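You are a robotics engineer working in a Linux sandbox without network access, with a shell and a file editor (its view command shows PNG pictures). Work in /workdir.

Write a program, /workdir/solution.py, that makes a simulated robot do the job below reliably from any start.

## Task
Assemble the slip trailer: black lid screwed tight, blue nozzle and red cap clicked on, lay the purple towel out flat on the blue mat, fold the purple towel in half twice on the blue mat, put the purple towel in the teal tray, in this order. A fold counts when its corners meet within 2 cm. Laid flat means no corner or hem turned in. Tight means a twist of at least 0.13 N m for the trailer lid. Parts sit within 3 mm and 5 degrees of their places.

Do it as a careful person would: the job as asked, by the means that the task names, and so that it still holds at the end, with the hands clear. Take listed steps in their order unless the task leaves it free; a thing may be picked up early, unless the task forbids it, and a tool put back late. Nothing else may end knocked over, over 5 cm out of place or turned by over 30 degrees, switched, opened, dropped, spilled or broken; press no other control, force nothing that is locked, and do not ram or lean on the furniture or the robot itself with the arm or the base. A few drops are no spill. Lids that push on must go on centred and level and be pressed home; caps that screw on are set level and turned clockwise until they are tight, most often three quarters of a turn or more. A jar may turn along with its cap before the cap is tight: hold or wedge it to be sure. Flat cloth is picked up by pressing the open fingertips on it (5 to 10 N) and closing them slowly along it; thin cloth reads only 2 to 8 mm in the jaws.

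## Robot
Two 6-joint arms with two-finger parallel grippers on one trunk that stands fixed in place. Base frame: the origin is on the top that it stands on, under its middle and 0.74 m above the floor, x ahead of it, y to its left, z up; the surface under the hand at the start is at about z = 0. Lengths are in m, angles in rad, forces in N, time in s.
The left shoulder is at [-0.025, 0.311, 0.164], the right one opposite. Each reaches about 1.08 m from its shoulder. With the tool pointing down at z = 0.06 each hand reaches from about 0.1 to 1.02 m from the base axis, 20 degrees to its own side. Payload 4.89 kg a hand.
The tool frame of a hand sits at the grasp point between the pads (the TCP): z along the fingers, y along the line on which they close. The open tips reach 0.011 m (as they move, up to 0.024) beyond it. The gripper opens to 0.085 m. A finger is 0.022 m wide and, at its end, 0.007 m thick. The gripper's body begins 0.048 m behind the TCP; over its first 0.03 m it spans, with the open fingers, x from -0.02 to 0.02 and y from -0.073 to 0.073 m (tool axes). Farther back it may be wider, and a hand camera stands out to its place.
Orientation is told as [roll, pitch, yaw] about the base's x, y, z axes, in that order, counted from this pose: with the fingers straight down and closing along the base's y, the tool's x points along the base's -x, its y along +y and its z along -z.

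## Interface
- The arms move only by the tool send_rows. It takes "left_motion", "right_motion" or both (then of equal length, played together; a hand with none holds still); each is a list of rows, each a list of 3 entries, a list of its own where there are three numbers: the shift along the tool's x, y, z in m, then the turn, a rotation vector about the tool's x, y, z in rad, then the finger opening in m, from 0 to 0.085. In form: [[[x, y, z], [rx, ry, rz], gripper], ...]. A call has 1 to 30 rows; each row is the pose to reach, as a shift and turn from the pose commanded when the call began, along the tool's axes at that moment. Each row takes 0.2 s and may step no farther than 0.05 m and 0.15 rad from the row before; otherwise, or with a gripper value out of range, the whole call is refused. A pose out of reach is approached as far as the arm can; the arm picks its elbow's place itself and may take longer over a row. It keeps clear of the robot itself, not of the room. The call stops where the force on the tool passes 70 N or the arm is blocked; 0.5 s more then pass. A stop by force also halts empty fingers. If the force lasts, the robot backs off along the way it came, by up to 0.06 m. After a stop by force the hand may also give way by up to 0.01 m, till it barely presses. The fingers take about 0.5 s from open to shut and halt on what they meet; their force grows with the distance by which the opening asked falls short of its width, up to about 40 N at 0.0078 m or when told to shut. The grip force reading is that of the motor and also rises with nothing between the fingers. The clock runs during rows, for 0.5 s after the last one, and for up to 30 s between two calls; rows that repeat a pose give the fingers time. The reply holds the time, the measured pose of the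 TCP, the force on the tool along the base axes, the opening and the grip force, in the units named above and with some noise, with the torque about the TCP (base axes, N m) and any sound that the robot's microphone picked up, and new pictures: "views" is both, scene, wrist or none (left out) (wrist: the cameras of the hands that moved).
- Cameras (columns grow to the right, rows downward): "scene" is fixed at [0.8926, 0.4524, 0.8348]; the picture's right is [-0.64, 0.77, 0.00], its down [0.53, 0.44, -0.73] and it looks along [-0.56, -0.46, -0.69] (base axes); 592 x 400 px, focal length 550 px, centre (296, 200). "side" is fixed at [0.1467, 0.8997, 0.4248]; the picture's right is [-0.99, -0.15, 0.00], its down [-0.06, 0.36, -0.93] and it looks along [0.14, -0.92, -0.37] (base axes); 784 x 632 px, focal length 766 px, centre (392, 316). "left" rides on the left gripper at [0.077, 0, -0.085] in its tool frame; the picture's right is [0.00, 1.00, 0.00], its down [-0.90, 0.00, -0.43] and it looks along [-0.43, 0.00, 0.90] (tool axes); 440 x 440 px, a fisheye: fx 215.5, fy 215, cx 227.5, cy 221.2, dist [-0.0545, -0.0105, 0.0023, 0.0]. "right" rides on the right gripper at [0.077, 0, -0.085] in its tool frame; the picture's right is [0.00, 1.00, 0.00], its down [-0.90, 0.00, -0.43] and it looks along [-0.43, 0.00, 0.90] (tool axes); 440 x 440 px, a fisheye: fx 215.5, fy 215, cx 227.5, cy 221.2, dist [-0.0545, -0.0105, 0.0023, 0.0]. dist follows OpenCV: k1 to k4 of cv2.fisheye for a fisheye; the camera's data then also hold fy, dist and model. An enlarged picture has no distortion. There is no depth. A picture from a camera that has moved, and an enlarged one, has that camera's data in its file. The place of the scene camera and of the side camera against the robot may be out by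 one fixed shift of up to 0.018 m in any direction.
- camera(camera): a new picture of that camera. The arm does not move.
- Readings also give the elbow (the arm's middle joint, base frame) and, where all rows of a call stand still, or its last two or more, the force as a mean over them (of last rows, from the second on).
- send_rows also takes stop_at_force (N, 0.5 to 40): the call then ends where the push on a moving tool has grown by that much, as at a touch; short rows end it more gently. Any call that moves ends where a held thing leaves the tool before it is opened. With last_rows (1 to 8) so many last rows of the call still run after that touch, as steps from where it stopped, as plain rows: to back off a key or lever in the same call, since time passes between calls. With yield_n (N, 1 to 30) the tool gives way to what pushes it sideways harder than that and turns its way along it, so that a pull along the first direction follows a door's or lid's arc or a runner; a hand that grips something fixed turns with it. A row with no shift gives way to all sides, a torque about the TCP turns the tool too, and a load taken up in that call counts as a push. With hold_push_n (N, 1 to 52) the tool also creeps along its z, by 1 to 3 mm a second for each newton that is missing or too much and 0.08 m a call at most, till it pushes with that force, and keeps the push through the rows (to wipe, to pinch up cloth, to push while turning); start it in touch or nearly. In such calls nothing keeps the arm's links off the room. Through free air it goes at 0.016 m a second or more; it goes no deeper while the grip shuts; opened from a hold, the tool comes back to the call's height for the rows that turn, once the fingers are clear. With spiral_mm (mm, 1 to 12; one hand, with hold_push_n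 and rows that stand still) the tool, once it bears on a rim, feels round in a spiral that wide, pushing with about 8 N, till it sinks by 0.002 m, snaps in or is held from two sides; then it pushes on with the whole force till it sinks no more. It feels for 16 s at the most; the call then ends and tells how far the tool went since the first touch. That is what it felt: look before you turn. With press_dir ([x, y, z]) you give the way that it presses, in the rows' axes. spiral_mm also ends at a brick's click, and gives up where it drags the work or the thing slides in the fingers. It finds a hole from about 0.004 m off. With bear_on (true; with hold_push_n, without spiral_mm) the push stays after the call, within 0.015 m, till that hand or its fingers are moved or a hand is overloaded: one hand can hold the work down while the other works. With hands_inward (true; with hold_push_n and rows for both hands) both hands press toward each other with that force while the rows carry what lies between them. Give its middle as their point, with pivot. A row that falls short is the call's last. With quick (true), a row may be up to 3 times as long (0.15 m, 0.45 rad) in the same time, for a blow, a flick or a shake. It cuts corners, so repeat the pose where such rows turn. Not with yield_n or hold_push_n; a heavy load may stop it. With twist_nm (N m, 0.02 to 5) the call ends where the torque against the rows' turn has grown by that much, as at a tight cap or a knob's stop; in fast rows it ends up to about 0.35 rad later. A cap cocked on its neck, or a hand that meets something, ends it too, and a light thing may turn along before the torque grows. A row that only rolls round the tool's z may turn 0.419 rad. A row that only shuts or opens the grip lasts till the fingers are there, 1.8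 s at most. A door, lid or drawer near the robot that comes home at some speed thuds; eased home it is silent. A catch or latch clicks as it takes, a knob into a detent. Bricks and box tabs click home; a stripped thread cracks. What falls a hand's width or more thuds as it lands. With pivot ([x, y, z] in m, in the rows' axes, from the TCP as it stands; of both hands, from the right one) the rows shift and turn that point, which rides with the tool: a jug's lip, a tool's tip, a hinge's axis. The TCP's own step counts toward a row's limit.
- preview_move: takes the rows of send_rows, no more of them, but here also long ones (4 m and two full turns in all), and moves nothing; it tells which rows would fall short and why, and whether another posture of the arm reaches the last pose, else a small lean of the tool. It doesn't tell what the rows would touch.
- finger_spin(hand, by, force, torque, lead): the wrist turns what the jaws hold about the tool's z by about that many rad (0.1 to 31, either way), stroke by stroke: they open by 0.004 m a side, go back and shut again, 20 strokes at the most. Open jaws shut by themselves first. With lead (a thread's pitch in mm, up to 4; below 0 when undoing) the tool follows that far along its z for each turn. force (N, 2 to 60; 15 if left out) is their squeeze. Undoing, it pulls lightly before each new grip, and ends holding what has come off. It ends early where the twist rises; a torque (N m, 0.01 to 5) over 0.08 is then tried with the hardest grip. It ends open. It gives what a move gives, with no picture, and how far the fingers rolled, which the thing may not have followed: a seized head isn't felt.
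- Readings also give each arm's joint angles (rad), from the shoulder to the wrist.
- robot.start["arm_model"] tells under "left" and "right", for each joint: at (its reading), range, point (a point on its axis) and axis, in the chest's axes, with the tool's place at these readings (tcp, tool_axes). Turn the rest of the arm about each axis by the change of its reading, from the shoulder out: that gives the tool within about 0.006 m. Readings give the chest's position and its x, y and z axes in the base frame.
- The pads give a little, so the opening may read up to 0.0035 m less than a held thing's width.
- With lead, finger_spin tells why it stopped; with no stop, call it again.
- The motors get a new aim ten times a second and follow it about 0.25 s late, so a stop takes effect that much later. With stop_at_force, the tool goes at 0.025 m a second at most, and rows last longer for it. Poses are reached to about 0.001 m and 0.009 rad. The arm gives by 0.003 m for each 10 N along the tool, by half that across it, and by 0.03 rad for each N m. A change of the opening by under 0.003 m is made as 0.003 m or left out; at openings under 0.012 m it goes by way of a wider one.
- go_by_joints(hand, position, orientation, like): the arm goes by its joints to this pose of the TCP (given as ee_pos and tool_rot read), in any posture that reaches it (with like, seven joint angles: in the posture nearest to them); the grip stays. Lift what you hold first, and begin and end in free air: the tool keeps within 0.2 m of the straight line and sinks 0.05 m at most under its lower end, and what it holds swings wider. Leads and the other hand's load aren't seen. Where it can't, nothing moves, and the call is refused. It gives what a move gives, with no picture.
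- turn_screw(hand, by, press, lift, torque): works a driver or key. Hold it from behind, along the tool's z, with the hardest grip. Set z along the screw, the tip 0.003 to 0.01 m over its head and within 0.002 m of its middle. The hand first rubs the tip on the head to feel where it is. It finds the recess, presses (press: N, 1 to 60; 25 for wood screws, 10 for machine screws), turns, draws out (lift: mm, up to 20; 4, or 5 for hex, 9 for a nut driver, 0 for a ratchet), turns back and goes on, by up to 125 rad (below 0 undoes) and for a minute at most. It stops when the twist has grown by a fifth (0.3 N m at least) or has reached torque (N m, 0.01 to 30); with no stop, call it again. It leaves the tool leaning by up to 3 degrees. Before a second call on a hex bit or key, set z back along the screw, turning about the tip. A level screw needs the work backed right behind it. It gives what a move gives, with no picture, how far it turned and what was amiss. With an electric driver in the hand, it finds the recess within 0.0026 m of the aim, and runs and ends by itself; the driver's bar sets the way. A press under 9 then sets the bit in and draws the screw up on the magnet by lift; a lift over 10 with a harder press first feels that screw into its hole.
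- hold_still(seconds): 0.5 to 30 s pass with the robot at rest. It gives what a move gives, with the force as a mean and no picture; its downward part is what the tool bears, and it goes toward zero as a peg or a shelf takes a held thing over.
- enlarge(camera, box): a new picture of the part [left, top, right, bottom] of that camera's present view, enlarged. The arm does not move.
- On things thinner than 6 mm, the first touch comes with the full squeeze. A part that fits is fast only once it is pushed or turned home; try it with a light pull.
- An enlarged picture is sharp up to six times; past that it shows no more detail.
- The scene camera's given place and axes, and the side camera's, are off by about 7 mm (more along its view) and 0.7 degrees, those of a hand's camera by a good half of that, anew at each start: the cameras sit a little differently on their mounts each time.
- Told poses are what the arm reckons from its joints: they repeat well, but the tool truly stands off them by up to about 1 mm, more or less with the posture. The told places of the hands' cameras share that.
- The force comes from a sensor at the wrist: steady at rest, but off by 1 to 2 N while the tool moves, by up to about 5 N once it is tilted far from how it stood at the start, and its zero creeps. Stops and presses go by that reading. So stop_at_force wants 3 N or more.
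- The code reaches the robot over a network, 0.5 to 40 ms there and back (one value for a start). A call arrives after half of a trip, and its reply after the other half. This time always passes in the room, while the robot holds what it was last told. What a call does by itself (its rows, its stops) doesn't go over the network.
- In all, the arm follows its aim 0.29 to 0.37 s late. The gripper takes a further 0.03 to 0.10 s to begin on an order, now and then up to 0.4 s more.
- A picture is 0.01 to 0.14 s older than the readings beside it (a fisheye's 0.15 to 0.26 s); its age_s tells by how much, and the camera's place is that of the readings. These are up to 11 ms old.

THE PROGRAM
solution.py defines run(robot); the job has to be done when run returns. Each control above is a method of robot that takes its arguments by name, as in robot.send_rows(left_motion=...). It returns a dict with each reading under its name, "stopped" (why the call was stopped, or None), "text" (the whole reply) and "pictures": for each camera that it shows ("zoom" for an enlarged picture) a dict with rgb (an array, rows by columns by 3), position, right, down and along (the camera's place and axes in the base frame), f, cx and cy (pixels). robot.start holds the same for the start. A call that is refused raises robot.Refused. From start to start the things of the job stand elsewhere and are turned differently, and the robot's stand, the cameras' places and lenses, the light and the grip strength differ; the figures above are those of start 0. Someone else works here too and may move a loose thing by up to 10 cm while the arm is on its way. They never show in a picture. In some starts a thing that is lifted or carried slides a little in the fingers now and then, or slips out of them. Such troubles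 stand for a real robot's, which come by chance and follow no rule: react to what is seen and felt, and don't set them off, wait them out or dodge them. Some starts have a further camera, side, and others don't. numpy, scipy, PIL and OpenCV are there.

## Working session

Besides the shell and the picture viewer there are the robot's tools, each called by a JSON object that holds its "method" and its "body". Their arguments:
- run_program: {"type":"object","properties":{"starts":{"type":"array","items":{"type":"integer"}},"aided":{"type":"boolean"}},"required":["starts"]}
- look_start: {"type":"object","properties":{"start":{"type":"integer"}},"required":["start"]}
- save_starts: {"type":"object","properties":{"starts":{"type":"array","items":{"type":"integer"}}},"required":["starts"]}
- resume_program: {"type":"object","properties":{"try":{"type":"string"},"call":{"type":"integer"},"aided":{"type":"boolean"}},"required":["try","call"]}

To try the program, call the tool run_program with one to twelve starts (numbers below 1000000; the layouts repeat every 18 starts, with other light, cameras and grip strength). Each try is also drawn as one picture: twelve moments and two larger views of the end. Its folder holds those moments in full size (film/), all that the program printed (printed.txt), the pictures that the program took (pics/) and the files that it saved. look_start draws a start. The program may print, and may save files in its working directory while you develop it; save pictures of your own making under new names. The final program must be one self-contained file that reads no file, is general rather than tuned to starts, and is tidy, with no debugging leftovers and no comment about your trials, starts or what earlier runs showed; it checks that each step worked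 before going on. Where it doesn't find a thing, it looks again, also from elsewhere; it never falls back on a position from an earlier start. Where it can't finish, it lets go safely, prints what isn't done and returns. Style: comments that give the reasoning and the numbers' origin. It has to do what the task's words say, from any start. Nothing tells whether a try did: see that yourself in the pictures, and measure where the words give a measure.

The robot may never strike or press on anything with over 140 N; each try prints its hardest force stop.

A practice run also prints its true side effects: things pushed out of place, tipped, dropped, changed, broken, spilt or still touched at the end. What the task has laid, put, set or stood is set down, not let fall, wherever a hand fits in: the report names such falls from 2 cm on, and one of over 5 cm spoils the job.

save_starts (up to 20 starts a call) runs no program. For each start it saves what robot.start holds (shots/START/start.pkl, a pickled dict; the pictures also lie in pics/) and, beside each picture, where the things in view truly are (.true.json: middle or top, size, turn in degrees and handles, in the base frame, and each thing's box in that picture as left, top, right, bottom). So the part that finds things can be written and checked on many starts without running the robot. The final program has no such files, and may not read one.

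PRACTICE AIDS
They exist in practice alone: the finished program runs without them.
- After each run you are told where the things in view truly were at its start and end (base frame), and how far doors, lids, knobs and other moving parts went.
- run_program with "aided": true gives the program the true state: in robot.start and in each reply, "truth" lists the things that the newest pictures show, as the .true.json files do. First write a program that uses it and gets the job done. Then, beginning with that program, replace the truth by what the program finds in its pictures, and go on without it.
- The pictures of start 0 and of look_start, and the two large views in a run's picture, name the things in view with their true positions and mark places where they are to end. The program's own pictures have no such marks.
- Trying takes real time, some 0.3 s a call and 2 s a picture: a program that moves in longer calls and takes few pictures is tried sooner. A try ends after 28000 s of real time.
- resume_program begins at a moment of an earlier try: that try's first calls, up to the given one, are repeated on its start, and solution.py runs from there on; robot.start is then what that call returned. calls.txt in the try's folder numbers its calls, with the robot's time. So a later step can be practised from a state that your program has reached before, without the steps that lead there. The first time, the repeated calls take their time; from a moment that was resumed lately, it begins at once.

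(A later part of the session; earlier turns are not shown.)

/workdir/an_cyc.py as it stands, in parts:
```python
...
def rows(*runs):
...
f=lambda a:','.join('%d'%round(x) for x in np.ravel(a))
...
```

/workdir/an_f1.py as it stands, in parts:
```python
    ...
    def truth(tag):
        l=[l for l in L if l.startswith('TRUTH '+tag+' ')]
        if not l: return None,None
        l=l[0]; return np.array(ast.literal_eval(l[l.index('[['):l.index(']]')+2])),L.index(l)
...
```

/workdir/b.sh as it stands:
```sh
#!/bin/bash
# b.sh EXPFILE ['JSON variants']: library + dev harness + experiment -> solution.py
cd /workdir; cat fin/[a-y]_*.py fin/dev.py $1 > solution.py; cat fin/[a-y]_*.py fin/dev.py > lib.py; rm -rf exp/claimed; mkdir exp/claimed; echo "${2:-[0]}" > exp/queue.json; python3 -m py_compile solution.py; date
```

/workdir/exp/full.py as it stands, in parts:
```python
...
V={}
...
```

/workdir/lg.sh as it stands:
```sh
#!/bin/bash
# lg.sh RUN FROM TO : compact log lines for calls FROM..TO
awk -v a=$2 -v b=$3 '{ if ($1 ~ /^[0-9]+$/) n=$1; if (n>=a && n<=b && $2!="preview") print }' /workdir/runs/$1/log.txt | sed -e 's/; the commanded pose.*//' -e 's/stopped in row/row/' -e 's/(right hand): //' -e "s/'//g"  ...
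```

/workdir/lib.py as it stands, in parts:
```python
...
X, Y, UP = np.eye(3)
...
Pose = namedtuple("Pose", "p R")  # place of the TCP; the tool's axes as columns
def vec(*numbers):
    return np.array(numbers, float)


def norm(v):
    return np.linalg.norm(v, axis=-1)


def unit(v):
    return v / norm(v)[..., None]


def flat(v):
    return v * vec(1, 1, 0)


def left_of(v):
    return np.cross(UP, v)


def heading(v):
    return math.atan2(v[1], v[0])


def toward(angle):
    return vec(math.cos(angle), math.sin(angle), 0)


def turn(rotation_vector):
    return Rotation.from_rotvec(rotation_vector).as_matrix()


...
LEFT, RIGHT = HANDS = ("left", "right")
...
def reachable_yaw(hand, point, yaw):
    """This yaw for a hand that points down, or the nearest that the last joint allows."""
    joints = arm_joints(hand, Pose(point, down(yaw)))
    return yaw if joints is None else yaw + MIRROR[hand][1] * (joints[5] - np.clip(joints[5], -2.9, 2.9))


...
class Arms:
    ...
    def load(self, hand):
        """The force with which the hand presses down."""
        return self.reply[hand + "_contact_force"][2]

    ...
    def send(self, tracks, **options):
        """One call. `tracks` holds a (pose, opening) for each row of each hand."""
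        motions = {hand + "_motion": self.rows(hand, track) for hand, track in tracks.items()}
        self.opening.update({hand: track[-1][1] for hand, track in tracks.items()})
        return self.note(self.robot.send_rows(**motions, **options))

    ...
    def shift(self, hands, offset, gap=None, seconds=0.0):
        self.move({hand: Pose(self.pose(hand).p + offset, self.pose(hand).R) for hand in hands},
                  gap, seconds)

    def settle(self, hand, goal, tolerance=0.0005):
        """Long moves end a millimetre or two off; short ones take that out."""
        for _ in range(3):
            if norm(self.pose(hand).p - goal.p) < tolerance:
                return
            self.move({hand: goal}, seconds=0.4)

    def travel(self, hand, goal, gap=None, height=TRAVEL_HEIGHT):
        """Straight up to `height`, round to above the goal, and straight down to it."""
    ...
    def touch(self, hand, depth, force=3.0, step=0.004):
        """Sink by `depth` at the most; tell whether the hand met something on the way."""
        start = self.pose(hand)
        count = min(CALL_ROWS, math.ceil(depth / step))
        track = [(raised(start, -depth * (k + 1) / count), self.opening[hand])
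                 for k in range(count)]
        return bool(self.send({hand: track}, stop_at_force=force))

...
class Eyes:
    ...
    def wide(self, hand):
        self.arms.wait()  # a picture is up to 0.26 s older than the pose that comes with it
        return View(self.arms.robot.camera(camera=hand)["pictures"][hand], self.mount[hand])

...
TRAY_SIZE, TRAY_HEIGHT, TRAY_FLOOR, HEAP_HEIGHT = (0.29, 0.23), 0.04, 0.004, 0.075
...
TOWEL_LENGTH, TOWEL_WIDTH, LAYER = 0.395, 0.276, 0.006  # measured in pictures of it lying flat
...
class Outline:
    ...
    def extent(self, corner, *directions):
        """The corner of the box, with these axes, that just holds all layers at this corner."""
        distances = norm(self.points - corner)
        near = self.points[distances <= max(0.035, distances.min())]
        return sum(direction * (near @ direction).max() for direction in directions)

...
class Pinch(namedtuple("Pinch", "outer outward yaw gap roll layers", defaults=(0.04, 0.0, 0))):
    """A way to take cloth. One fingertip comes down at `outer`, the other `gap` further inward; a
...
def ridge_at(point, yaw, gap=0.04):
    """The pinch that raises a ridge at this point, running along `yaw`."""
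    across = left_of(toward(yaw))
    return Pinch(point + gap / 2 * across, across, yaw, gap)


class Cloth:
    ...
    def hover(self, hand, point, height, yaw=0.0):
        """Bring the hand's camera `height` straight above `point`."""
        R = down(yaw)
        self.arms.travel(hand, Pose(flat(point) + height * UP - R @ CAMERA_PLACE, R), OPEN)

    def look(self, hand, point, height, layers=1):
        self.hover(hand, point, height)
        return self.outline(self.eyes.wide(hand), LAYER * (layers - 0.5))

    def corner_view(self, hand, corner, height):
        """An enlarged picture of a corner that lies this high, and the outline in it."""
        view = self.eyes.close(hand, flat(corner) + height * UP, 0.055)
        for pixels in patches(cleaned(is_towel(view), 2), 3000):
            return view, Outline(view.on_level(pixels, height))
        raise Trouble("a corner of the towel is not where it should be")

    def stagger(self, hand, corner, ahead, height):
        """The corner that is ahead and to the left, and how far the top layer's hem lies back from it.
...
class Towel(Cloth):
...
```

```bash
cd /workdir && cat > exp/post_tail.py <<'EOF'

# paired post-operations in the tray
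_ct=Towel.check_tray
def _post(W,o):
    a=W.arms; r=a.robot; yaw=W.table.tray.yaw; ax=toward(yaw); ahead=-left_of(ax)   # ax: toward the hems; ahead: from the spine to the corners
    out=open('post.txt','a')
    def meas(tag):
        W.hover(RIGHT,corner-0.02*ax-0.02*ahead,0.26,yaw); W.eyes.wide(RIGHT)
        t=r.truth['purple towel']; C=np.array(t['own_corners']); C=C[np.argsort(C[:,2])] if 0 else C[[3,2,1,0]]
        P=1e3*np.column_stack([C@ahead,C@ax,C[:,2]]); print(json.dumps(dict(tag=tag,P=P.round(1).tolist(),top=t['top_z'],V=dict(V))),file=out,flush=True)
    C=np.array(r.truth['purple towel']['own_corners']); corner=flat(C[0])
    def pat(spots,gap=0.0,force=8):
        for s in spots:
            pose=ridge_at(s,yaw,max(gap,0.012)).pose(0.05)
            a.travel(RIGHT,pose,gap,height=0.07); a.touch(RIGHT,0.05,force)
            a.shift([RIGHT],0.035*UP,seconds=0.6)
    def iron(rear,d,g0,g1,force):
        y=reachable_yaw(RIGHT,rear,heading(d)+math.pi/2)
        if abs(y-heading(d)-math.pi/2)>0.01: y=heading(d)-math.pi/2
        pose=Pinch(rear+g0*d,d,y,g0).pose(0.05)
        a.travel(RIGHT,pose,g0,height=0.07); a.touch(RIGHT,0.05,3); p=a.pose(RIGHT)
        a.send({RIGHT:[(Pose(p.p+d*(g-g0)/2,p.R),g) for g in (g0,g0,*np.arange(g0+0.006,g1+1e-4,0.006),g1)]},hold_push_n=force)
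        a.shift([RIGHT],0.04*UP,seconds=0.8)
    ops=dict(
      pat=lambda:pat([corner-0.045*ax-0.04*ahead,corner-0.025*ax-0.04*ahead],0.05),
      ironx=lambda:iron(corner-0.02*ax-0.1*ahead,ahead,0.024,0.078,V.get('iron',6)),
      irony=lambda:iron(corner-0.095*ax-0.025*ahead,ax,0.024,0.078,V.get('iron',6)))
    meas('laid')
    for k in V.get('ops','pat ironx irony').split():
        ops[k](); meas(k)
Towel.check_tray=_post
EOF
cat exp/full.py exp/post_tail.py > exp/post.py
./b.sh exp/post.py '[{"towel":1,"tries":1,"vary":{"ops":["pat ironx irony","ironx irony pat","irony ironx pat"],"iron":[4,10]}}]'
python3 -c "
print([(n,n%18) for n in range(173,200) if n%18 not in (6,8,15)])"
```

```text
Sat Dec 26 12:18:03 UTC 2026
[(173, 11), (174, 12), (175, 13), (176, 14), (178, 16), (179, 17), (180, 0), (181, 1), (182, 2), (183, 3), (184, 4), (185, 5), (187, 7), (189, 9), (190, 10), (191, 11), (192, 12), (193, 13), (194, 14), (196, 16), (197, 17), (198, 0), (199, 1)]
```

{"method": "run_program", "body": {"starts": [173,174,175,176,178,179,180,181,182,183,184,185], "aided": true}}

```text
start 173: the program ran to its end; ended at 389 s after 218 calls; force stops 0; side effects: none; picture: runs/085_start173/film.png
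truly, at the start (base frame, m): slip trailer bottle middle [0.305, -0.176, 0.042], turned -87.0 degrees; trailer lid middle [0.515, -0.187, 0.013], turned -126.0 degrees; trailer nozzle middle [0.213, -0.283, 0.007], turned -98.0 degrees; nozzle cap middle [0.462, -0.167, 0.008], turned 176.0 degrees; purple towel middle [0.3, 0.172, 0.021], its own corners [[0.219, 0.154, 0.003], [0.323, 0.248, 0.004], [0.432, 0.155, 0.003], [0.239, 0.074, 0.003]], 29% lying open; blue mat top [0.42, 0.125, 0.0], turned -90.0 degrees; teal tray top [0.499, -0.397, 0.004], turned -87.0 degrees; teal tray middle [0.499, -0.397, 0.02], turned 3.0 degrees; clay pat middle [0.86, -0.2, 0.134], turned -79.0 degrees; clay pat middle [0.86, -0.275, 0.134], turned -79.0 degrees
truly, at the end (base frame, m): slip trailer bottle middle [0.305, -0.176, 0.042], turned -87.0 degrees; trailer lid middle [0.515, -0.187, 0.013], turned -126.0 degrees; trailer nozzle middle [0.213, -0.283, 0.007], turned -98.0 degrees; nozzle cap middle [0.462, -0.167, 0.008], turned 176.0 degrees; purple towel middle [0.479, -0.422, 0.016], its own corners [[0.567, -0.493, 0.029], [0.559, -0.503, 0.016], [0.554, -0.503, 0.011], [0.557, -0.498, 0.007]], 28% lying open; blue mat top [0.42, 0.125, 0.0], turned -90.0 degrees; teal tray top [0.499, -0.397, 0.004], turned -87.0 degrees; folded orange t-shirt middle [0.351, 0.55, 0.031], turned -89.0 degrees; teal tray middle [0.499, -0.397, 0.02], turned 3.0 degrees; folded orange t-shirt middle [0.35, 0.542, 0.01], turned -91.0 degrees; orange t-shirt middle [0.655, 0.575, 0.036], its own corners (two of the hem, then the upper outer ends) [[0.585, 0.573, 0.006], [0.647, 0.574, 0.006], [0.685, 0.479, 0.005], [0.598, 0.655, 0.009]], the middle of its top edge [0.74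, 0.577, 0.007], 19% lying open; shirt basket middle [0.65, 0.57, 0.03], turned -90.0 degrees
truly, parts that move: clay scale tare button slides from 0 (shut) to 2 (open) mm: -0 at the start, -0 to -0 on the way, -0 at the end; tile press die tray slides from 0 (shut) to 115 (open) mm: 0 at the start, 0 to 0 on the way, 0 at the end
Done.

start 174: the program ran to its end; ended at 376 s after 201 calls; force stops 0; side effects: none; picture: runs/085_start174/film.png
truly, at the start (base frame, m): slip trailer bottle middle [0.412, -0.202, 0.042], turned -40.0 degrees; trailer lid middle [0.564, -0.235, 0.013], turned -45.0 degrees; trailer nozzle middle [0.271, -0.261, 0.007], turned 71.0 degrees; nozzle cap middle [0.481, -0.23, 0.008], turned -109.0 degrees; purple towel middle [0.25, 0.122, 0.021], its own corners [[0.169, 0.104, 0.003], [0.273, 0.198, 0.004], [0.382, 0.105, 0.003], [0.189, 0.024, 0.003]], 29% lying open; blue mat top [0.37, 0.075, 0.0], turned -90.0 degrees; teal tray top [0.459, -0.417, 0.004], turned -92.0 degrees; teal tray middle [0.459, -0.417, 0.02], turned -2.0 degrees; round sponge middle [0.82, -0.51, 0.134]; clay pat middle [0.81, -0.4, 0.134], turned -81.0 degrees; clay pat middle [0.81, -0.25, 0.134], turned -79.0 degrees
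truly, at the end (base frame, m): slip trailer bottle middle [0.412, -0.202, 0.042], turned -40.0 degrees; trailer lid middle [0.564, -0.235, 0.013], turned -45.0 degrees; trailer nozzle middle [0.271, -0.261, 0.007], turned 71.0 degrees; nozzle cap middle [0.481, -0.23, 0.008], turned -109.0 degrees; purple towel middle [0.444, -0.43, 0.016], its own corners [[0.528, -0.503, 0.026], [0.52, -0.52, 0.021], [0.52, -0.516, 0.014], [0.522, -0.509, 0.007]], 28% lying open; blue mat top [0.37, 0.075, 0.0], turned -90.0 degrees; teal tray top [0.459, -0.417, 0.004], turned -92.0 degrees; teal tray middle [0.459, -0.417, 0.02], turned -2.0 degrees; folded orange t-shirt middle [0.301, 0.5, 0.031], turned -89.0 degrees; folded orange t-shirt middle [0.3, 0.492, 0.01], turned -91.0 degrees; orange t-shirt middle [0.605, 0.525, 0.036], its own corners (two of the hem, then the upper outer ends) [[0.535, 0.523, 0.006], [0.597, 0.524, 0.006], [0.635, 0.429, 0.005], [0.548, 0.605, 0.009]], the middle of its top edge [0.69, 0.527, 0.007], 19% lying open; shirt basket middle [0.6, 0.52, 0.03], turned -90.0 degrees; round sponge middle [0.82, -0.51, 0.134]; clay pat middle [0.81, -0.4, 0.134], turned -81.0 degrees; clay pat middle [0.81, -0.325, 0.134], turned -79.0 degrees
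truly, parts that move: clay scale tare button slides from 0 (shut) to 2 (open) mm: -0 at the start, -0 to -0 on the way, -0 at the end
Done.

start 175: the program ran to its end; ended at 343 s after 180 calls; force stops 0; side effects: none; picture: runs/085_start175/film.png
truly, at the start (base frame, m): slip trailer bottle middle [0.547, -0.265, 0.042], turned -45.0 degrees; trailer lid middle [0.442, -0.273, 0.013], turned -2.0 degrees; trailer nozzle middle [0.277, -0.293, 0.007], turned -9.0 degrees; nozzle cap middle [0.166, -0.289, 0.008], turned -148.0 degrees; purple towel middle [0.25, 0.072, 0.021], its own corners [[0.169, 0.054, 0.003], [0.273, 0.148, 0.004], [0.382, 0.055, 0.003], [0.189, -0.025, 0.003]], 29% lying open; blue mat top [0.37, 0.025, 0.0], turned -90.0 degrees; teal tray top [0.312, -0.505, 0.004], turned -89.0 degrees; clay pat middle [0.81, -0.3, 0.134], turned -79.0 degrees; clay pat middle [0.81, -0.375, 0.134], turned -79.0 degrees; clay pat middle [0.81, -0.45, 0.134], turned -81.0 degrees; clay scale tare button middle [0.945, -0.324, 0.139], slid to -0.0 (shut 0.0, open 0.002); round sponge middle [0.82, -0.56, 0.134]; clay scale middle [1.0, -0.41, 0.129], turned 180.0 degrees
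truly, at the end (base frame, m): slip trailer bottle middle [0.547, -0.265, 0.042], turned -45.0 degrees; trailer lid middle [0.442, -0.273, 0.013], turned -2.0 degrees; trailer nozzle middle [0.277, -0.293, 0.007], turned -9.0 degrees; nozzle cap middle [0.166, -0.289, 0.008], turned -148.0 degrees; purple towel middle [0.29, -0.505, 0.015], its own corners [[0.389, -0.552, 0.026], [0.389, -0.572, 0.019], [0.384, -0.573, 0.013], [0.383, -0.56, 0.007]], 28% lying open; blue mat top [0.37, 0.025, 0.0], turned -90.0 degrees; teal tray top [0.312, -0.505, 0.004], turned -89.0 degrees; folded orange t-shirt middle [0.301, 0.45, 0.031], turned -89.0 degrees; teal tray middle [0.312, -0.505, 0.02], turned 1.0 degrees; folded orange t-shirt middle [0.3, 0.442, 0.01], turned -91.0 degrees; orange t-shirt middle [0.605, 0.475, 0.036], its own corners (two of the hem, then the upper outer ends) [[0.535, 0.473, 0.006], [0.596, 0.474, 0.006], [0.635, 0.379, 0.005], [0.548, 0.556, 0.009]], the middle of its top edge [0.69, 0.477, 0.007], 19% lying open; shirt basket middle [0.6, 0.47, 0.03], turned -90.0 degrees; clay pat middle [0.81, -0.45, 0.134], turned -81.0 degrees; round sponge middle [0.82, -0.56, 0.134]; clay pat middle [0.81, -0.375, 0.134], turned -79.0 degrees
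truly, parts that move: clay scale tare button slides from 0 (shut) to 2 (open) mm: -0 at the start, -0 to -0 on the way, -0 at the end
Mishap: a move ended early (stopped in row 3 (right hand): the held thing left the tool; the commanded pose is now the measured one).
Not done (a move ended early (stopped in row 3 (right hand): the held thing left the tool; the commanded pose is now the measured one)): lay the towel out, fold it twice and put it in the tray

start 176: the program ran to its end; ended at 380 s after 200 calls; force stops 0; side effects: none; picture: runs/085_start176/film.png
truly, at the start (base frame, m): slip trailer bottle middle [0.384, -0.231, 0.042], turned -91.0 degrees; trailer lid middle [0.245, -0.283, 0.013], turned -71.0 degrees; trailer nozzle middle [0.182, -0.213, 0.007], turned -64.0 degrees; nozzle cap middle [0.114, -0.266, 0.008], turned 71.0 degrees; purple towel middle [0.25, 0.122, 0.021], its own corners [[0.169, 0.104, 0.003], [0.273, 0.198, 0.004], [0.382, 0.105, 0.003], [0.189, 0.025, 0.003]], 29% lying open; blue mat top [0.37, 0.075, 0.0], turned -90.0 degrees; teal tray top [0.409, -0.452, 0.004], turned -94.0 degrees; teal tray middle [0.409, -0.452, 0.02], turned -4.0 degrees; clay pat middle [0.81, -0.25, 0.134], turned -79.0 degrees
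truly, at the end (base frame, m): slip trailer bottle middle [0.384, -0.231, 0.042], turned -91.0 degrees; trailer lid middle [0.245, -0.283, 0.013], turned -71.0 degrees; trailer nozzle middle [0.182, -0.213, 0.007], turned -64.0 degrees; nozzle cap middle [0.114, -0.266, 0.008], turned 71.0 degrees; purple towel middle [0.387, -0.467, 0.015], its own corners [[0.466, -0.54, 0.026], [0.46, -0.558, 0.022], [0.462, -0.558, 0.013], [0.465, -0.546, 0.007]], 28% lying open; blue mat top [0.37, 0.075, 0.0], turned -90.0 degrees; teal tray top [0.409, -0.452, 0.004], turned -94.0 degrees; teal tray middle [0.409, -0.452, 0.02], turned -4.0 degrees; folded orange t-shirt middle [0.301, 0.5, 0.031], turned -89.0 degrees; folded orange t-shirt middle [0.3, 0.492, 0.01], turned -91.0 degrees; orange t-shirt middle [0.605, 0.525, 0.036], its own corners (two of the hem, then the upper outer ends) [[0.535, 0.523, 0.006], [0.596, 0.524, 0.006], [0.635, 0.429, 0.005], [0.548, 0.606, 0.009]], the middle of its top edge [0.69, 0.527, 0.007], 19% lying open; shirt basket middle [0.6, 0.52, 0.03], turned -90.0 degrees; round sponge middle [0.82, -0.51, 0.134]; clay pat middle [0.81, -0.4, 0.134], turned -81.0 degrees; clay pat middle [0.81, -0.325, 0.134], turned -79.0 degrees
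truly, parts that move: clay scale tare button slides from 0 (shut) to 2 (open) mm: -0 at the start, -0 to -0 on the way, -0 at the end
Done.

start 178: the program ran to its end; ended at 400 s after 219 calls; force stops 0; side effects: none; picture: runs/085_start178/film.png
truly, at the start (base frame, m): slip trailer bottle middle [0.53, -0.169, 0.042], turned 169.0 degrees; trailer lid middle [0.407, -0.199, 0.013], turned 144.0 degrees; trailer nozzle middle [0.257, -0.175, 0.007], turned -163.0 degrees; nozzle cap middle [0.475, -0.21, 0.008], turned -83.0 degrees; purple towel middle [0.3, 0.172, 0.021], its own corners [[0.219, 0.154, 0.003], [0.323, 0.248, 0.004], [0.432, 0.155, 0.003], [0.239, 0.074, 0.003]], 29% lying open; blue mat top [0.42, 0.125, 0.0], turned -90.0 degrees; teal tray top [0.33, -0.395, 0.004], turned -94.0 degrees; teal tray middle [0.33, -0.395, 0.02], turned -4.0 degrees; clay pat middle [0.86, -0.2, 0.134], turned -79.0 degrees
truly, at the end (base frame, m): slip trailer bottle middle [0.53, -0.169, 0.042], turned 169.0 degrees; trailer lid middle [0.407, -0.199, 0.013], turned 144.0 degrees; trailer nozzle middle [0.257, -0.175, 0.007], turned -163.0 degrees; nozzle cap middle [0.475, -0.21, 0.008], turned -83.0 degrees; purple towel middle [0.306, -0.41, 0.015], its own corners [[0.384, -0.487, 0.027], [0.376, -0.505, 0.022], [0.371, -0.505, 0.013], [0.382, -0.493, 0.007]], 28% lying open; blue mat top [0.42, 0.125, 0.0], turned -90.0 degrees; teal tray top [0.33, -0.395, 0.004], turned -94.0 degrees; folded orange t-shirt middle [0.351, 0.55, 0.031], turned -89.0 degrees; folded orange t-shirt middle [0.35, 0.542, 0.01], turned -91.0 degrees; teal tray middle [0.33, -0.395, 0.02], turned -4.0 degrees; orange t-shirt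 middle [0.655, 0.575, 0.036], its own corners (two of the hem, then the upper outer ends) [[0.585, 0.573, 0.006], [0.647, 0.574, 0.006], [0.685, 0.479, 0.005], [0.598, 0.655, 0.009]], the middle of its top edge [0.74, 0.577, 0.007], 19% lying open; shirt basket middle [0.65, 0.57, 0.03], turned -90.0 degrees
truly, parts that move: clay scale tare button slides from 0 (shut) to 2 (open) mm: -0 at the start, -0 to -0 on the way, -0 at the end
Done.

start 179: the program ran to its end; ended at 394 s after 218 calls; force stops 0; side effects: none; picture: runs/085_start179/film.png
truly, at the start (base frame, m): slip trailer bottle middle [0.583, -0.319, 0.042], turned 60.0 degrees; trailer lid middle [0.441, -0.272, 0.013], turned 137.0 degrees; trailer nozzle middle [0.352, -0.261, 0.007], turned 149.0 degrees; nozzle cap middle [0.321, -0.329, 0.008], turned -3.0 degrees; purple towel middle [0.3, 0.072, 0.021], its own corners [[0.219, 0.054, 0.003], [0.323, 0.148, 0.004], [0.432, 0.055, 0.003], [0.239, -0.026, 0.003]], 29% lying open; blue mat top [0.42, 0.025, 0.0], turned -90.0 degrees; teal tray top [0.369, -0.48, 0.004], turned -86.0 degrees; teal tray middle [0.369, -0.48, 0.02], turned 4.0 degrees; clay pat middle [0.86, -0.45, 0.134], turned -81.0 degrees
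truly, at the end (base frame, m): slip trailer bottle middle [0.583, -0.319, 0.042], turned 60.0 degrees; trailer lid middle [0.441, -0.272, 0.013], turned 137.0 degrees; trailer nozzle middle [0.352, -0.261, 0.007], turned 149.0 degrees; nozzle cap middle [0.321, -0.329, 0.008], turned -3.0 degrees; purple towel middle [0.354, -0.504, 0.015], its own corners [[0.439, -0.572, 0.029], [0.438, -0.584, 0.017], [0.435, -0.584, 0.011], [0.437, -0.575, 0.007]], 28% lying open; blue mat top [0.42, 0.025, 0.0], turned -90.0 degrees; teal tray top [0.369, -0.48, 0.004], turned -86.0 degrees; teal tray middle [0.369, -0.48, 0.02], turned 4.0 degrees; folded orange t-shirt middle [0.351, 0.45, 0.031], turned -89.0 degrees; folded orange t-shirt middle [0.35, 0.442, 0.01], turned -91.0 degrees; orange t-shirt middle [0.655, 0.475, 0.036], its own corners (two of the hem, then the upper outer ends) [[0.585, 0.473, 0.006], [0.647, 0.474, 0.006], [0.685, 0.379, 0.005], [0.598, 0.555, 0.009]], the middle of its top edge [0.74, 0.477, 0.007], 19% lying open; shirt basket middle [0.65, 0.47, 0.03], turned -90.0 degrees
truly, parts that move: clay scale tare button slides from 0 (shut) to 2 (open) mm: -0 at the start, -0 to -0 on the way, -0 at the end
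Done.

start 180: the program ran to its end; ended at 365 s after 202 calls; force stops 0; side effects: none; picture: runs/085_start180/film.png
truly, at the start (base frame, m): slip trailer bottle middle [0.543, -0.162, 0.042], turned 14.0 degrees; trailer lid middle [0.409, -0.198, 0.013], turned -108.0 degrees; trailer nozzle middle [0.233, -0.135, 0.007], turned -75.0 degrees; nozzle cap middle [0.278, -0.233, 0.008], turned 59.0 degrees; purple towel middle [0.3, 0.172, 0.021], its own corners [[0.219, 0.154, 0.003], [0.323, 0.248, 0.004], [0.432, 0.155, 0.003], [0.239, 0.074, 0.003]], 29% lying open; blue mat top [0.42, 0.125, 0.0], turned -90.0 degrees; teal tray top [0.489, -0.382, 0.004], turned -85.0 degrees; teal tray middle [0.489, -0.382, 0.02], turned 5.0 degrees
truly, at the end (base frame, m): slip trailer bottle middle [0.543, -0.162, 0.042], turned 14.0 degrees; trailer lid middle [0.409, -0.198, 0.013], turned -108.0 degrees; trailer nozzle middle [0.233, -0.135, 0.007], turned -75.0 degrees; nozzle cap middle [0.278, -0.233, 0.008], turned 59.0 degrees; purple towel middle [0.47, -0.409, 0.015], its own corners [[0.561, -0.473, 0.024], [0.558, -0.485, 0.02], [0.556, -0.485, 0.013], [0.555, -0.476, 0.007]], 28% lying open; blue mat top [0.42, 0.125, 0.0], turned -90.0 degrees; teal tray top [0.489, -0.382, 0.004], turned -85.0 degrees; folded orange t-shirt middle [0.351, 0.55, 0.031], turned -89.0 degrees; folded orange t-shirt middle [0.35, 0.542, 0.01], turned -91.0 degrees; teal tray middle [0.489, -0.382, 0.02], turned 5.0 degrees; orange t-shirt middle [0.655, 0.575, 0.036], its own corners (two of the hem, then the upper outer ends) [[0.585, 0.573, 0.006], [0.647, 0.574, 0.006], [0.685, 0.479, 0.005], [0.598, 0.655, 0.009]], the middle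 of its top edge [0.74, 0.577, 0.007], 19% lying open; shirt basket middle [0.65, 0.57, 0.03], turned -90.0 degrees
truly, parts that move: clay scale tare button slides from 0 (shut) to 2 (open) mm: -0 at the start, -0 to -0 on the way, -0 at the end; tile press die tray slides from 0 (shut) to 115 (open) mm: 0 at the start, 0 to 0 on the way, 0 at the end
Done.

start 181: the program ran to its end; ended at 387 s after 202 calls; force stops 0; side effects: none; picture: runs/085_start181/film.png
truly, at the start (base frame, m): slip trailer bottle middle [0.511, -0.189, 0.042], turned -31.0 degrees; trailer lid middle [0.213, -0.176, 0.013], turned -91.0 degrees; trailer nozzle middle [0.337, -0.222, 0.007], turned -31.0 degrees; nozzle cap middle [0.248, -0.225, 0.008], turned 94.0 degrees; purple towel middle [0.25, 0.172, 0.021], its own corners [[0.169, 0.154, 0.003], [0.273, 0.248, 0.004], [0.382, 0.155, 0.003], [0.189, 0.075, 0.003]], 29% lying open; blue mat top [0.37, 0.125, 0.0], turned -90.0 degrees; teal tray top [0.42, -0.414, 0.004], turned -75.0 degrees; clay pat middle [0.81, -0.2, 0.134], turned -79.0 degrees; teal tray middle [0.42, -0.414, 0.02], turned 15.0 degrees; clay pat middle [0.81, -0.275, 0.134], turned -79.0 degrees; clay pat middle [0.81, -0.35, 0.134], turned -81.0 degrees
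truly, at the end (base frame, m): slip trailer bottle middle [0.511, -0.189, 0.042], turned -31.0 degrees; trailer lid middle [0.213, -0.176, 0.013], turned -91.0 degrees; trailer nozzle middle [0.337, -0.222, 0.007], turned -31.0 degrees; nozzle cap middle [0.248, -0.225, 0.008], turned 94.0 degrees; purple towel middle [0.411, -0.442, 0.016], its own corners [[0.517, -0.488, 0.025], [0.511, -0.502, 0.019], [0.51, -0.502, 0.012], [0.511, -0.493, 0.007]], 28% lying open; blue mat top [0.37, 0.125, 0.0], turned -90.0 degrees; teal tray top [0.42, -0.414, 0.004], turned -75.0 degrees; folded orange t-shirt middle [0.301, 0.55, 0.031], turned -89.0 degrees; teal tray middle [0.42, -0.414, 0.02], turned 15.0 degrees; folded orange t-shirt middle [0.3, 0.542, 0.01], turned -91.0 degrees; orange t-shirt middle [0.605, 0.575, 0.036], its own corners (two of the hem, then the upper outer ends) [[0.535, 0.573, 0.006], [0.596, 0.574, 0.006], [0.635, 0.479, 0.005], [0.548, 0.656, 0.009]], the middle of its top edge [0.69, 0.577, 0.007], 19% lying open; shirt basket middle [0.6, 0.57, 0.03], turned -90.0 degrees; round sponge middle [0.82, -0.46, 0.134]; clay pat middle [0.81, -0.35, 0.134], turned -81.0 degrees
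truly, parts that move: clay scale tare button slides from 0 (shut) to 2 (open) mm: -0 at the start, -0 to -0 on the way, -0 at the end
Done.

start 182: the program ran to its end; ended at 378 s after 200 calls; force stops 0; side effects: none; picture: runs/085_start182/film.png
truly, at the start (base frame, m): slip trailer bottle middle [0.579, -0.176, 0.042], turned -90.0 degrees; trailer lid middle [0.358, -0.207, 0.013], turned -66.0 degrees; trailer nozzle middle [0.222, -0.265, 0.007], turned 170.0 degrees; nozzle cap middle [0.487, -0.168, 0.008], turned 136.0 degrees; purple towel middle [0.3, 0.172, 0.021], its own corners [[0.219, 0.154, 0.003], [0.323, 0.248, 0.004], [0.432, 0.155, 0.003], [0.239, 0.074, 0.003]], 29% lying open; blue mat top [0.42, 0.125, 0.0], turned -90.0 degrees; teal tray top [0.451, -0.405, 0.004], turned -76.0 degrees; teal tray middle [0.451, -0.405, 0.02], turned 14.0 degrees; clay pat middle [0.86, -0.2, 0.134], turned -79.0 degrees; clay pat middle [0.86, -0.275, 0.134], turned -79.0 degrees
truly, at the end (base frame, m): slip trailer bottle middle [0.579, -0.176, 0.042], turned -90.0 degrees; trailer lid middle [0.358, -0.207, 0.013], turned -66.0 degrees; trailer nozzle middle [0.222, -0.265, 0.007], turned 170.0 degrees; nozzle cap middle [0.487, -0.168, 0.008], turned 136.0 degrees; purple towel middle [0.442, -0.435, 0.016], its own corners [[0.543, -0.484, 0.026], [0.536, -0.496, 0.024], [0.537, -0.495, 0.013], [0.538, -0.49, 0.007]], 27% lying open; blue mat top [0.42, 0.125, 0.0], turned -90.0 degrees; teal tray top [0.451, -0.405, 0.004], turned -76.0 degrees; folded orange t-shirt middle [0.351, 0.55, 0.031], turned -89.0 degrees; teal tray middle [0.451, -0.405, 0.02], turned 14.0 degrees; folded orange t-shirt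 middle [0.35, 0.542, 0.01], turned -91.0 degrees; orange t-shirt middle [0.655, 0.575, 0.036], its own corners (two of the hem, then the upper outer ends) [[0.585, 0.573, 0.006], [0.647, 0.574, 0.006], [0.685, 0.479, 0.005], [0.598, 0.655, 0.009]], the middle of its top edge [0.74, 0.577, 0.007], 19% lying open; shirt basket middle [0.65, 0.57, 0.03], turned -90.0 degrees
truly, parts that move: clay scale tare button slides from 0 (shut) to 2 (open) mm: -0 at the start, -0 to -0 on the way, -0 at the end
Done.

start 183: the program ran to its end; ended at 391 s after 201 calls; force stops 0; side effects: none; picture: runs/085_start183/film.png
truly, at the start (base frame, m): slip trailer bottle middle [0.501, -0.186, 0.042], turned -41.0 degrees; trailer lid middle [0.402, -0.205, 0.013], turned 78.0 degrees; trailer nozzle middle [0.348, -0.168, 0.007], turned 51.0 degrees; nozzle cap middle [0.301, -0.201, 0.008], turned -13.0 degrees; purple towel middle [0.3, 0.172, 0.021], its own corners [[0.219, 0.154, 0.003], [0.323, 0.248, 0.004], [0.432, 0.155, 0.003], [0.239, 0.074, 0.003]], 29% lying open; blue mat top [0.42, 0.125, 0.0], turned -90.0 degrees; teal tray top [0.417, -0.397, 0.004], turned -77.0 degrees; teal tray middle [0.417, -0.397, 0.02], turned 13.0 degrees
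truly, at the end (base frame, m): slip trailer bottle middle [0.501, -0.186, 0.042], turned -41.0 degrees; trailer lid middle [0.402, -0.205, 0.013], turned 78.0 degrees; trailer nozzle middle [0.348, -0.168, 0.007], turned 51.0 degrees; nozzle cap middle [0.301, -0.201, 0.008], turned -13.0 degrees; purple towel middle [0.401, -0.402, 0.016], its own corners [[0.508, -0.435, 0.026], [0.507, -0.452, 0.022], [0.505, -0.45, 0.014], [0.504, -0.441, 0.007]], 28% lying open; blue mat top [0.42, 0.125, 0.0], turned -90.0 degrees; teal tray top [0.417, -0.397, 0.004], turned -77.0 degrees; folded orange t-shirt middle [0.351, 0.55, 0.031], turned -89.0 degrees; teal tray middle [0.417, -0.397, 0.02], turned 13.0 degrees; folded orange t-shirt middle [0.35, 0.542, 0.01], turned -91.0 degrees; orange t-shirt middle [0.655, 0.575, 0.036], its own corners (two of the hem, then the upper outer ends) [[0.585, 0.573, 0.006], [0.647, 0.574, 0.006], [0.685, 0.479, 0.005], [0.598, 0.655, 0.009]], the middle of its top edge [0.74, 0.577, 0.007], 19% lying open; shirt basket middle [0.65, 0.57, 0.03], turned -90.0 degrees
truly, parts that move: clay scale tare button slides from 0 (shut) to 2 (open) mm: -0 at the start, -0 to -0 on the way, -0 at the end
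Done.

start 184: the program ran to its end; ended at 382 s after 201 calls; force stops 0; side effects: none; picture: runs/085_start184/film.png
truly, at the start (base frame, m): slip trailer bottle middle [0.427, -0.225, 0.042], turned -122.0 degrees; trailer lid middle [0.155, -0.22, 0.013], turned -88.0 degrees; trailer nozzle middle [0.309, -0.231, 0.007], turned -28.0 degrees; nozzle cap middle [0.501, -0.227, 0.008], turned 64.0 degrees; purple towel middle [0.25, 0.122, 0.021], its own corners [[0.169, 0.104, 0.003], [0.273, 0.198, 0.004], [0.382, 0.105, 0.003], [0.189, 0.024, 0.003]], 29% lying open; blue mat top [0.37, 0.075, 0.0], turned -90.0 degrees; teal tray top [0.361, -0.448, 0.004], turned -101.0 degrees; teal tray middle [0.361, -0.448, 0.02], turned -11.0 degrees; round sponge middle [0.82, -0.51, 0.134]; clay pat middle [0.81, -0.4, 0.134], turned -81.0 degrees; clay pat middle [0.81, -0.25, 0.134], turned -79.0 degrees
truly, at the end (base frame, m): slip trailer bottle middle [0.427, -0.225, 0.042], turned -122.0 degrees; trailer lid middle [0.155, -0.22, 0.013], turned -88.0 degrees; trailer nozzle middle [0.309, -0.231, 0.007], turned -28.0 degrees; nozzle cap middle [0.501, -0.227, 0.008], turned 64.0 degrees; purple towel middle [0.344, -0.465, 0.016], its own corners [[0.407, -0.556, 0.026], [0.398, -0.565, 0.029], [0.396, -0.564, 0.012], [0.404, -0.557, 0.007]], 28% lying open; blue mat top [0.37, 0.075, 0.0], turned -90.0 degrees; teal tray top [0.361, -0.448, 0.004], turned -101.0 degrees; folded orange t-shirt middle [0.301, 0.5, 0.031], turned -89.0 degrees; teal tray middle [0.361, -0.448, 0.02], turned -11.0 degrees; folded orange t-shirt middle [0.3, 0.492, 0.01], turned -91.0 degrees; orange t-shirt middle [0.605, 0.525, 0.036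], its own corners (two of the hem, then the upper outer ends) [[0.535, 0.523, 0.006], [0.597, 0.524, 0.006], [0.635, 0.429, 0.005], [0.548, 0.605, 0.009]], the middle of its top edge [0.69, 0.527, 0.007], 19% lying open; shirt basket middle [0.6, 0.52, 0.03], turned -90.0 degrees; round sponge middle [0.82, -0.51, 0.134]; clay pat middle [0.81, -0.4, 0.134], turned -81.0 degrees; clay pat middle [0.81, -0.325, 0.134], turned -79.0 degrees
truly, parts that move: clay scale tare button slides from 0 (shut) to 2 (open) mm: -0 at the start, -0 to -0 on the way, -0 at the end
Done.

start 185: the program ran to its end; ended at 402 s after 218 calls; force stops 0; side effects: none; picture: runs/085_start185/film.png
truly, at the start (base frame, m): slip trailer bottle middle [0.235, -0.223, 0.042], turned 10.0 degrees; trailer lid middle [0.553, -0.229, 0.013], turned -9.0 degrees; trailer nozzle middle [0.389, -0.249, 0.007], turned -22.0 degrees; nozzle cap middle [0.485, -0.272, 0.008], turned 161.0 degrees; purple towel middle [0.25, 0.122, 0.021], its own corners [[0.169, 0.104, 0.003], [0.273, 0.198, 0.004], [0.382, 0.105, 0.003], [0.189, 0.024, 0.003]], 29% lying open; blue mat top [0.37, 0.075, 0.0], turned -90.0 degrees; teal tray top [0.339, -0.437, 0.004], turned -84.0 degrees; round sponge middle [0.82, -0.51, 0.134]; teal tray middle [0.339, -0.437, 0.02], turned 6.0 degrees
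truly, at the end (base frame, m): slip trailer bottle middle [0.235, -0.223, 0.042], turned 10.0 degrees; trailer lid middle [0.553, -0.229, 0.013], turned -9.0 degrees; trailer nozzle middle [0.389, -0.249, 0.007], turned -22.0 degrees; nozzle cap middle [0.485, -0.272, 0.008], turned 161.0 degrees; purple towel middle [0.332, -0.458, 0.016], its own corners [[0.42, -0.524, 0.027], [0.413, -0.539, 0.024], [0.412, -0.538, 0.015], [0.414, -0.532, 0.007]], 28% lying open; blue mat top [0.37, 0.075, 0.0], turned -90.0 degrees; teal tray top [0.339, -0.438, 0.004], turned -84.0 degrees; folded orange t-shirt middle [0.301, 0.5, 0.031], turned -89.0 degrees; teal tray middle [0.339, -0.438, 0.02], turned 6.0 degrees; folded orange t-shirt middle [0.3, 0.492, 0.01], turned -91.0 degrees; orange t-shirt middle [0.605, 0.525, 0.036], its own corners (two of the hem, then the upper outer ends) [[0.535, 0.523, 0.006], [0.597, 0.524, 0.006], [0.635, 0.429, 0.005], [0.548, 0.605, 0.009]], the middle of its top edge [0.69, 0.527, 0.007], 19% lying open; shirt basket middle [0.6, 0.52, 0.03], turned -90.0 degrees; round sponge middle [0.82, -0.51, 0.134]; clay pat middle [0.81, -0.4, 0.134], turned -81.0 degrees; clay pat middle [0.81, -0.325, 0.134], turned -79.0 degrees
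truly, parts that move: clay scale tare button slides from 0 (shut) to 2 (open) mm: -0 at the start, -0 to -0 on the way, -0 at the end
Done.
```

```bash
cd /workdir && cat > an_post.py <<'EOF'
import sys,json
from an_cyc import *
for R in rows(*sys.argv[1:]):
    s='%d '%R['start']+' '.join(str(v) for k,v in R['V'].items() if k!='ops')
    if 'f2' in R: s+=' mat %s/%s=%.0f'%(f(R['f2r'][:,0]),f(R['f2r'][:,1]),R['f2x'])
    print(s,R.get('err','')[:50],'L',round((R['lift'] or 0)*1e4))
    try: Ps=[json.loads(l) for l in open('runs/%s/post.txt'%R['run'])]
    except OSError: continue
    o='    '
    for p in Ps:
        P=np.array(p['P']); d=P[1:]-P[0]; x=np.linalg.norm(P[:,None,:2]-P[None,:,:2],axis=-1).max()
        o+=' %s %s/%s z%s=%.1f |'%(p['tag'],f(d[:,0]),f(d[:,1]),f(P[2:,2]),x)
    print(o)
EOF
python3 an_post.py 085
```

```text
173 10 mat 10,17,1/-6,-4,1=17  L 131
     laid 8,8,-8/-2,4,8 z19,27=17.8 | pat 7,7,-7/0,5,10 z18,26=17.4 | ironx 5,5,-4/-2,3,10 z18,29=15.6 | irony 5,5,-4/-3,2,10 z16,29=16.4 |
174 10 mat 9,14,-4/1,-5,0=19  L 127
     laid 7,11,-7/0,1,5 z21,29=18.4 | pat 7,12,-6/0,1,5 z20,26=18.4 | ironx 7,11,-5/-2,-2,7 z20,26=18.3 | irony 7,11,-6/-2,-2,6 z21,26=18.7 |
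175 10 mat 11,9,-5/4,5,0=16 tray@175 a move ended early (stopped in row 3 (rig L 136
     laid 14,12,-7/2,7,7 z20,26=21.5 |
176 10 mat 12,12,-4/-2,-3,-12=19  L 140
     laid 11,11,-7/-1,-2,-2 z24,29=18.0 | pat 12,12,-6/0,-2,-1 z22,26=18.1 | ironx 12,12,-6/-2,-5,1 z22,26=19.3 | irony 12,12,-6/-2,-4,1 z22,26=18.9 |
178 4 mat 11,12,-3/-4,-3,-7=16  L 140
     laid 14,12,-6/-7,-2,0 z22,27=20.6 | ironx 13,12,-5/-12,-6,1 z22,27=22.1 | irony 12,11,-6/-11,-5,1 z22,28=21.4 | pat 13,12,-6/-10,-5,2 z22,27=22.2 |
179 4 mat 10,13,-3/3,4,-4=18  L 139
     laid 12,15,-5/-1,2,1 z20,28=20.1 | irony 13,15,-5/0,2,2 z19,27=20.0 | ironx 9,9,-2/-3,0,1 z19,27=11.4 | pat 9,9,-3/-3,0,2 z17,29=12.6 |
180 10 mat 12,12,-5/4,6,4=17  L 140
     laid 11,10,-8/1,3,6 z22,25=19.2 | irony 11,10,-6/2,5,7 z21,24=18.2 | ironx 9,9,-2/0,2,6 z21,24=13.0 | pat 9,9,-2/0,2,6 z20,24=13.0 |
181 10 mat 10,16,0/-5,-4,-1=16  L 140
     laid 7,13,-5/-1,2,6 z22,25=18.1 | irony 8,14,-5/0,2,8 z21,25=20.0 | ironx 8,9,-3/-3,-2,7 z21,24=15.7 | pat 8,9,-3/-3,-2,7 z19,25=15.6 |
182 10 mat 12,16,-2/-2,-6,0=19  L 123
     laid 8,11,-7/-1,0,5 z22,28=18.9 | irony 8,11,-6/-1,0,4 z22,27=18.0 | ironx 6,5,-4/-2,-3,5 z25,26=12.6 | pat 5,5,-5/-2,-3,6 z24,26=13.9 |
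183 10 mat 11,14,-3/2,-2,2=17  L 136
     laid 8,10,-7/-1,1,5 z23,30=18.0 | irony 9,11,-5/0,0,5 z22,26=17.0 | ironx 9,12,-5/-1,0,5 z22,25=18.0 | pat 9,11,-5/-1,0,5 z22,26=17.0 |
184 4 mat 12,16,2/2,-2,-4=16  L 123
     laid 11,15,-1/-4,0,2 z21,26=16.7 | ironx 8,9,0/-7,-4,2 z26,25=12.2 | irony 8,9,-1/-7,-6,1 z30,27=12.2 | pat 8,9,-2/-7,-4,3 z29,26=13.6 |
185 4 mat 8,14,-3/-2,-2,1=17  L 124
     laid 6,11,-8/-2,2,5 z22,29=19.1 | ironx 6,7,-6/-4,-1,7 z22,27=15.9 | irony 6,7,-8/-4,-3,6 z25,28=16.6 | pat 6,7,-7/-3,-2,7 z24,27=16.6 |
```

```bash
cd /workdir && python3 - <<'EOF'
import json,glob,numpy as np
from an_cyc import f
for d in sorted(glob.glob('runs/085_start*')):
    Ps=[json.loads(l) for l in open(d+'/post.txt')]
    for a,b in zip(Ps,Ps[1:]):
        if b['tag']=='ironx':
            D=np.array(b['P'])-np.array(a['P']); print(d[-3:],b['V']['iron'],'dx',f(D[:,0]),'dy',f(D[:,1]),'dz',f(D[:,2]),'top',a['top'],b['top'])
EOF
grep -n "hold_push_n" runs/085_start179/log.txt | tail -3; grep -n "hold_push_n" runs/085_start174/log.txt | tail -3; ./lg.sh 085_start175 170 176 200
```

```text
173 10 dx 44,42,42,47 dy -16,-18,-18,-15 dz 0,-1,0,3 top 0.036 0.036
174 10 dx 33,33,32,34 dy -10,-12,-13,-8 dz 0,0,0,0 top 0.038 0.039
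176 10 dx 33,33,33,33 dy -11,-13,-14,-9 dz 0,-1,0,0 top 0.037 0.037
178 4 dx 39,39,40,40 dy -17,-22,-21,-16 dz 0,0,0,0 top 0.04 0.04
179 4 dx 45,41,39,48 dy -19,-22,-21,-20 dz 0,0,0,0 top 0.035 0.036
180 10 dx 41,39,40,45 dy -11,-13,-14,-11 dz 0,0,0,0 top 0.038 0.038
181 10 dx 46,46,41,48 dy -14,-17,-18,-14 dz 0,-1,0,-1 top 0.037 0.038
182 10 dx 44,41,38,46 dy -15,-16,-18,-14 dz 0,-1,3,-1 top 0.038 0.039
183 10 dx 4,4,5,4 dy -1,-2,-1,-1 dz 0,-1,0,-1 top 0.037 0.038
184 4 dx 47,45,41,48 dy -20,-22,-23,-19 dz 0,0,5,-1 top 0.041 0.042
185 4 dx 44,43,39,45 dy -17,-19,-20,-16 dz 0,0,0,-2 top 0.036 0.037
199:168 r t 311.3 [0.448, 0.0064, 0.0307] [-0.4, -0.009, -0.003] F [-0.5, 3.0, 8.4] T [-0.14, -0.02, 0.02] gap 0.0151 25.4 {'hold_push_n': 10}
222:190 r t 353.9 [0.3864, -0.5037, 0.037] [0.003, 0.0, 1.634] F [-0.4, 0.6, 0.4] T [-0.08, 0.02, 0.01] gap 0.0787 0.0 {'hold_push_n': 4}
231:199 r t 370.2 [0.4201, -0.4655, 0.0355] [0.005, -0.003, 0.073] F [0.0, 0.7, 0.6] T [-0.08, 0.07, 0.0] gap 0.0787 0.4 {'hold_push_n': 4}
185:151 r t 290.4 [0.4052, 0.0487, 0.0349] [-0.4, 0.0, -0.009] F [-1.0, 2.9, 10.2] T [0.01, -0.03, 0.03] gap 0.0135 29.8 {'hold_push_n': 10}
220:184 r t 347.0 [0.5167, -0.408, 0.0296] [-0.002, 0.0, -0.033] F [-0.5, 0.6, 3.0] T [-0.12, 0.0, 0.01] gap 0.0788 0.2 {'hold_push_n': 10}
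229:193 r t 363.3 [0.4796, -0.4423, 0.0321] [0.004, 0.002, 1.541] F [-1.7, 0.3, 4.3] T [-0.09, 0.01, 0.01] gap 0.0788 0.7 {'hold_push_n': 10}
170 r t 325.6 [.3432,-.5129,.071] [.0,-.002,.012] F [-.1,-.9,.7] T [.13,.01,.0] gap .0503 .0 
171 r t 328.5 [.3436,-.5137,.039] [-.002,-.004,.012] F [-.3,.3,5.2] T [.08,.01,.01] gap .0488 .6 {stop_at_force: 8}
    >> ["row 12 the force on the tool changed by as much as was asked
172 r t 33.5 [.343,-.5129,.0721] [-.004,.002,.012] F [.0,.3,-.3] T [-.05,.02,-.01] gap .0512 .0 
173 r t 331.3 [.3642,-.5121,.0711] [-.005,.002,.012] F [-.3,.1,-.5] T [-.01,-.03,.01] gap .0512 .1 
174 r t 334.2 [.3644,-.5125,.039] [-.007,.0,.012] F [-.2,.1,7.7] T [-.04,-.01,.0] gap .042 2.6 {stop_at_force: 8}
    >> ["row 12 the force on the tool changed by as much as was asked
175 r t 335.4 [.3638,-.5121,.0722] [.002,-.002,.012] F [.2,.1,-.9] T [-.01,.04,-.01] gap .0496 .0 
    >> [row 3 the held thing left the tool
TROUBLE a move ended early (row 3 the held thing left the tool
```

```bash
cd /workdir
cat > exp/post_tail.py <<'EOF'

# paired post-operations
def _meas(W,tag,ahead,ax,pic=True,extra=None):
    r=W.arms.robot
    if pic: r.camera(camera='scene')
    t=r.truth['purple towel']; C=np.array(t['own_corners'])[[3,2,1,0]]
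    P=1e3*np.column_stack([C@ahead,C@ax,C[:,2]])
    with open('post.txt','a') as out: print(json.dumps(dict(tag=tag,P=P.round(1).tolist(),top=t['top_z'],V=dict(V),extra=extra)),file=out,flush=True)
    return C
_cs=Towel.check_second_fold
def _mat(W,o):
    a=W.arms; o=_cs(W,o); _,near,far,_=o.corners; ahead=unit(far-near); left=left_of(ahead)
    if not V.get('nudge'): return o
    _meas(W,'mat',ahead,left,False)
    corner=W.corner_view(LEFT,far,2.5*LAYER)[1].extent(far,ahead,left)
    pinch=Pinch(corner+0.002*ahead-0.011*left,ahead,heading(ahead)-math.pi/2,0.085,0.28,4)
    a.travel(LEFT,pinch.pose(0.045),0.085); a.settle(LEFT,pinch.pose(0.045),0.001); a.touch(LEFT,0.045); p=a.pose(LEFT)
    by=0.006+V['nudge']*1e-3
    a.send({LEFT:[(Pose(p.p+pinch.inward/2*k,p.R),0.085-k) for k in (by/3,2*by/3,by,by)]})
    _meas(W,'in',ahead,left)
    a.send({LEFT:[(p,0.085)]*2}); a.shift([LEFT],0.06*UP,seconds=1)
    o=W.look(LEFT,far-0.06*left-0.04*ahead,0.26,layers=4); _meas(W,'out',ahead,left,False)
    W.stagger(LEFT,far,ahead,4*LAYER)
    return o
Towel.check_second_fold=_mat
def _post(W,o):
    a=W.arms; r=a.robot; tray=W.table.tray; yaw=tray.yaw; ax=toward(yaw); ahead=-left_of(ax)
    C=_meas(W,'laid',ahead,ax,False); tc=vec(*r.truth['teal tray'].get('middle',r.truth['teal tray'].get('top')))
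    gap=0.1086-max((C-tc)@ahead)
    nr,_,_,fr=o.corners; spin=yaw-heading(fr-nr)-0.03
    pivot=flat(C[2]); spot=pivot-0.06*ax-0.075*ahead
    pose=ridge_at(spot,yaw-math.pi/2,0.07).pose(0.045)
    a.travel(RIGHT,pose,0.07); a.touch(RIGHT,0.045,3); p=a.pose(RIGHT)
    def at(d,s):
        T=turn(s*spin*UP); return Pose(pivot+d*ahead+T@(p.p-pivot),T@p.R)
    a.send({RIGHT:[(p,0.07)]*2+[(at(gap*s,s),0.07) for s in np.linspace(0,1,9)[1:]]},hold_push_n=V.get('push',5))
    _meas(W,'touch',ahead,ax,extra=[gap,spin])
    for k in range(V.get('over',8)//4):
        q=a.pose(RIGHT); a.send({RIGHT:[(Pose(q.p+d*ahead,q.R),0.07) for d in (0.002,0.004,0.004)]},hold_push_n=V.get('push',5))
        _meas(W,'+%d'%(4*k+4),ahead,ax)
    a.shift([RIGHT],0.05*UP,seconds=1)
    o=W.look(RIGHT,tray.centre+0.06*ax,0.3,layers=4); _meas(W,'free',ahead,ax,False)
    _,_,left,right=o.corners; W.stagger(RIGHT,right,unit(right-left),4*LAYER+TRAY_FLOOR)
Towel.check_tray=_post
EOF
cat exp/full.py exp/post_tail.py > exp/post.py
python3 - <<'EOF'
import pickle,glob
d=pickle.load(open(sorted(glob.glob('/workdir/runs/085_start179/d/*.pkl'))[-1],'rb')); print(d['truth']['teal tray'], d['truth']['purple towel'])
EOF
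./b.sh exp/post.py '[{"towel":1,"tries":1,"vary":{"nudge":[0,5,8,11],"over":[8,12,16]}}]'
```

```text
{'name': 'teal tray', 'centre': [0.369, -0.48, 0.02], 'size': [0.29, 0.23, 0.04], 'yaw': 4.0, 'tilt': 0, 'foot_top_z': [0.0, 0.04]} {'name': 'purple towel', 'centre': [0.354, -0.504, 0.015], 'corners': [[0.455, -0.44, 0.01], [0.265, -0.423, 0.022], [0.247, -0.553, 0.032], [0.438, -0.584, 0.017]], 'top_z': 0.036, 'own_corners': [[0.439, -0.572, 0.029], [0.438, -0.584, 0.017], [0.435, -0.584, 0.011], [0.437, -0.575, 0.007]], 'lies_open': 0.28}
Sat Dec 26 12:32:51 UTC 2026
```

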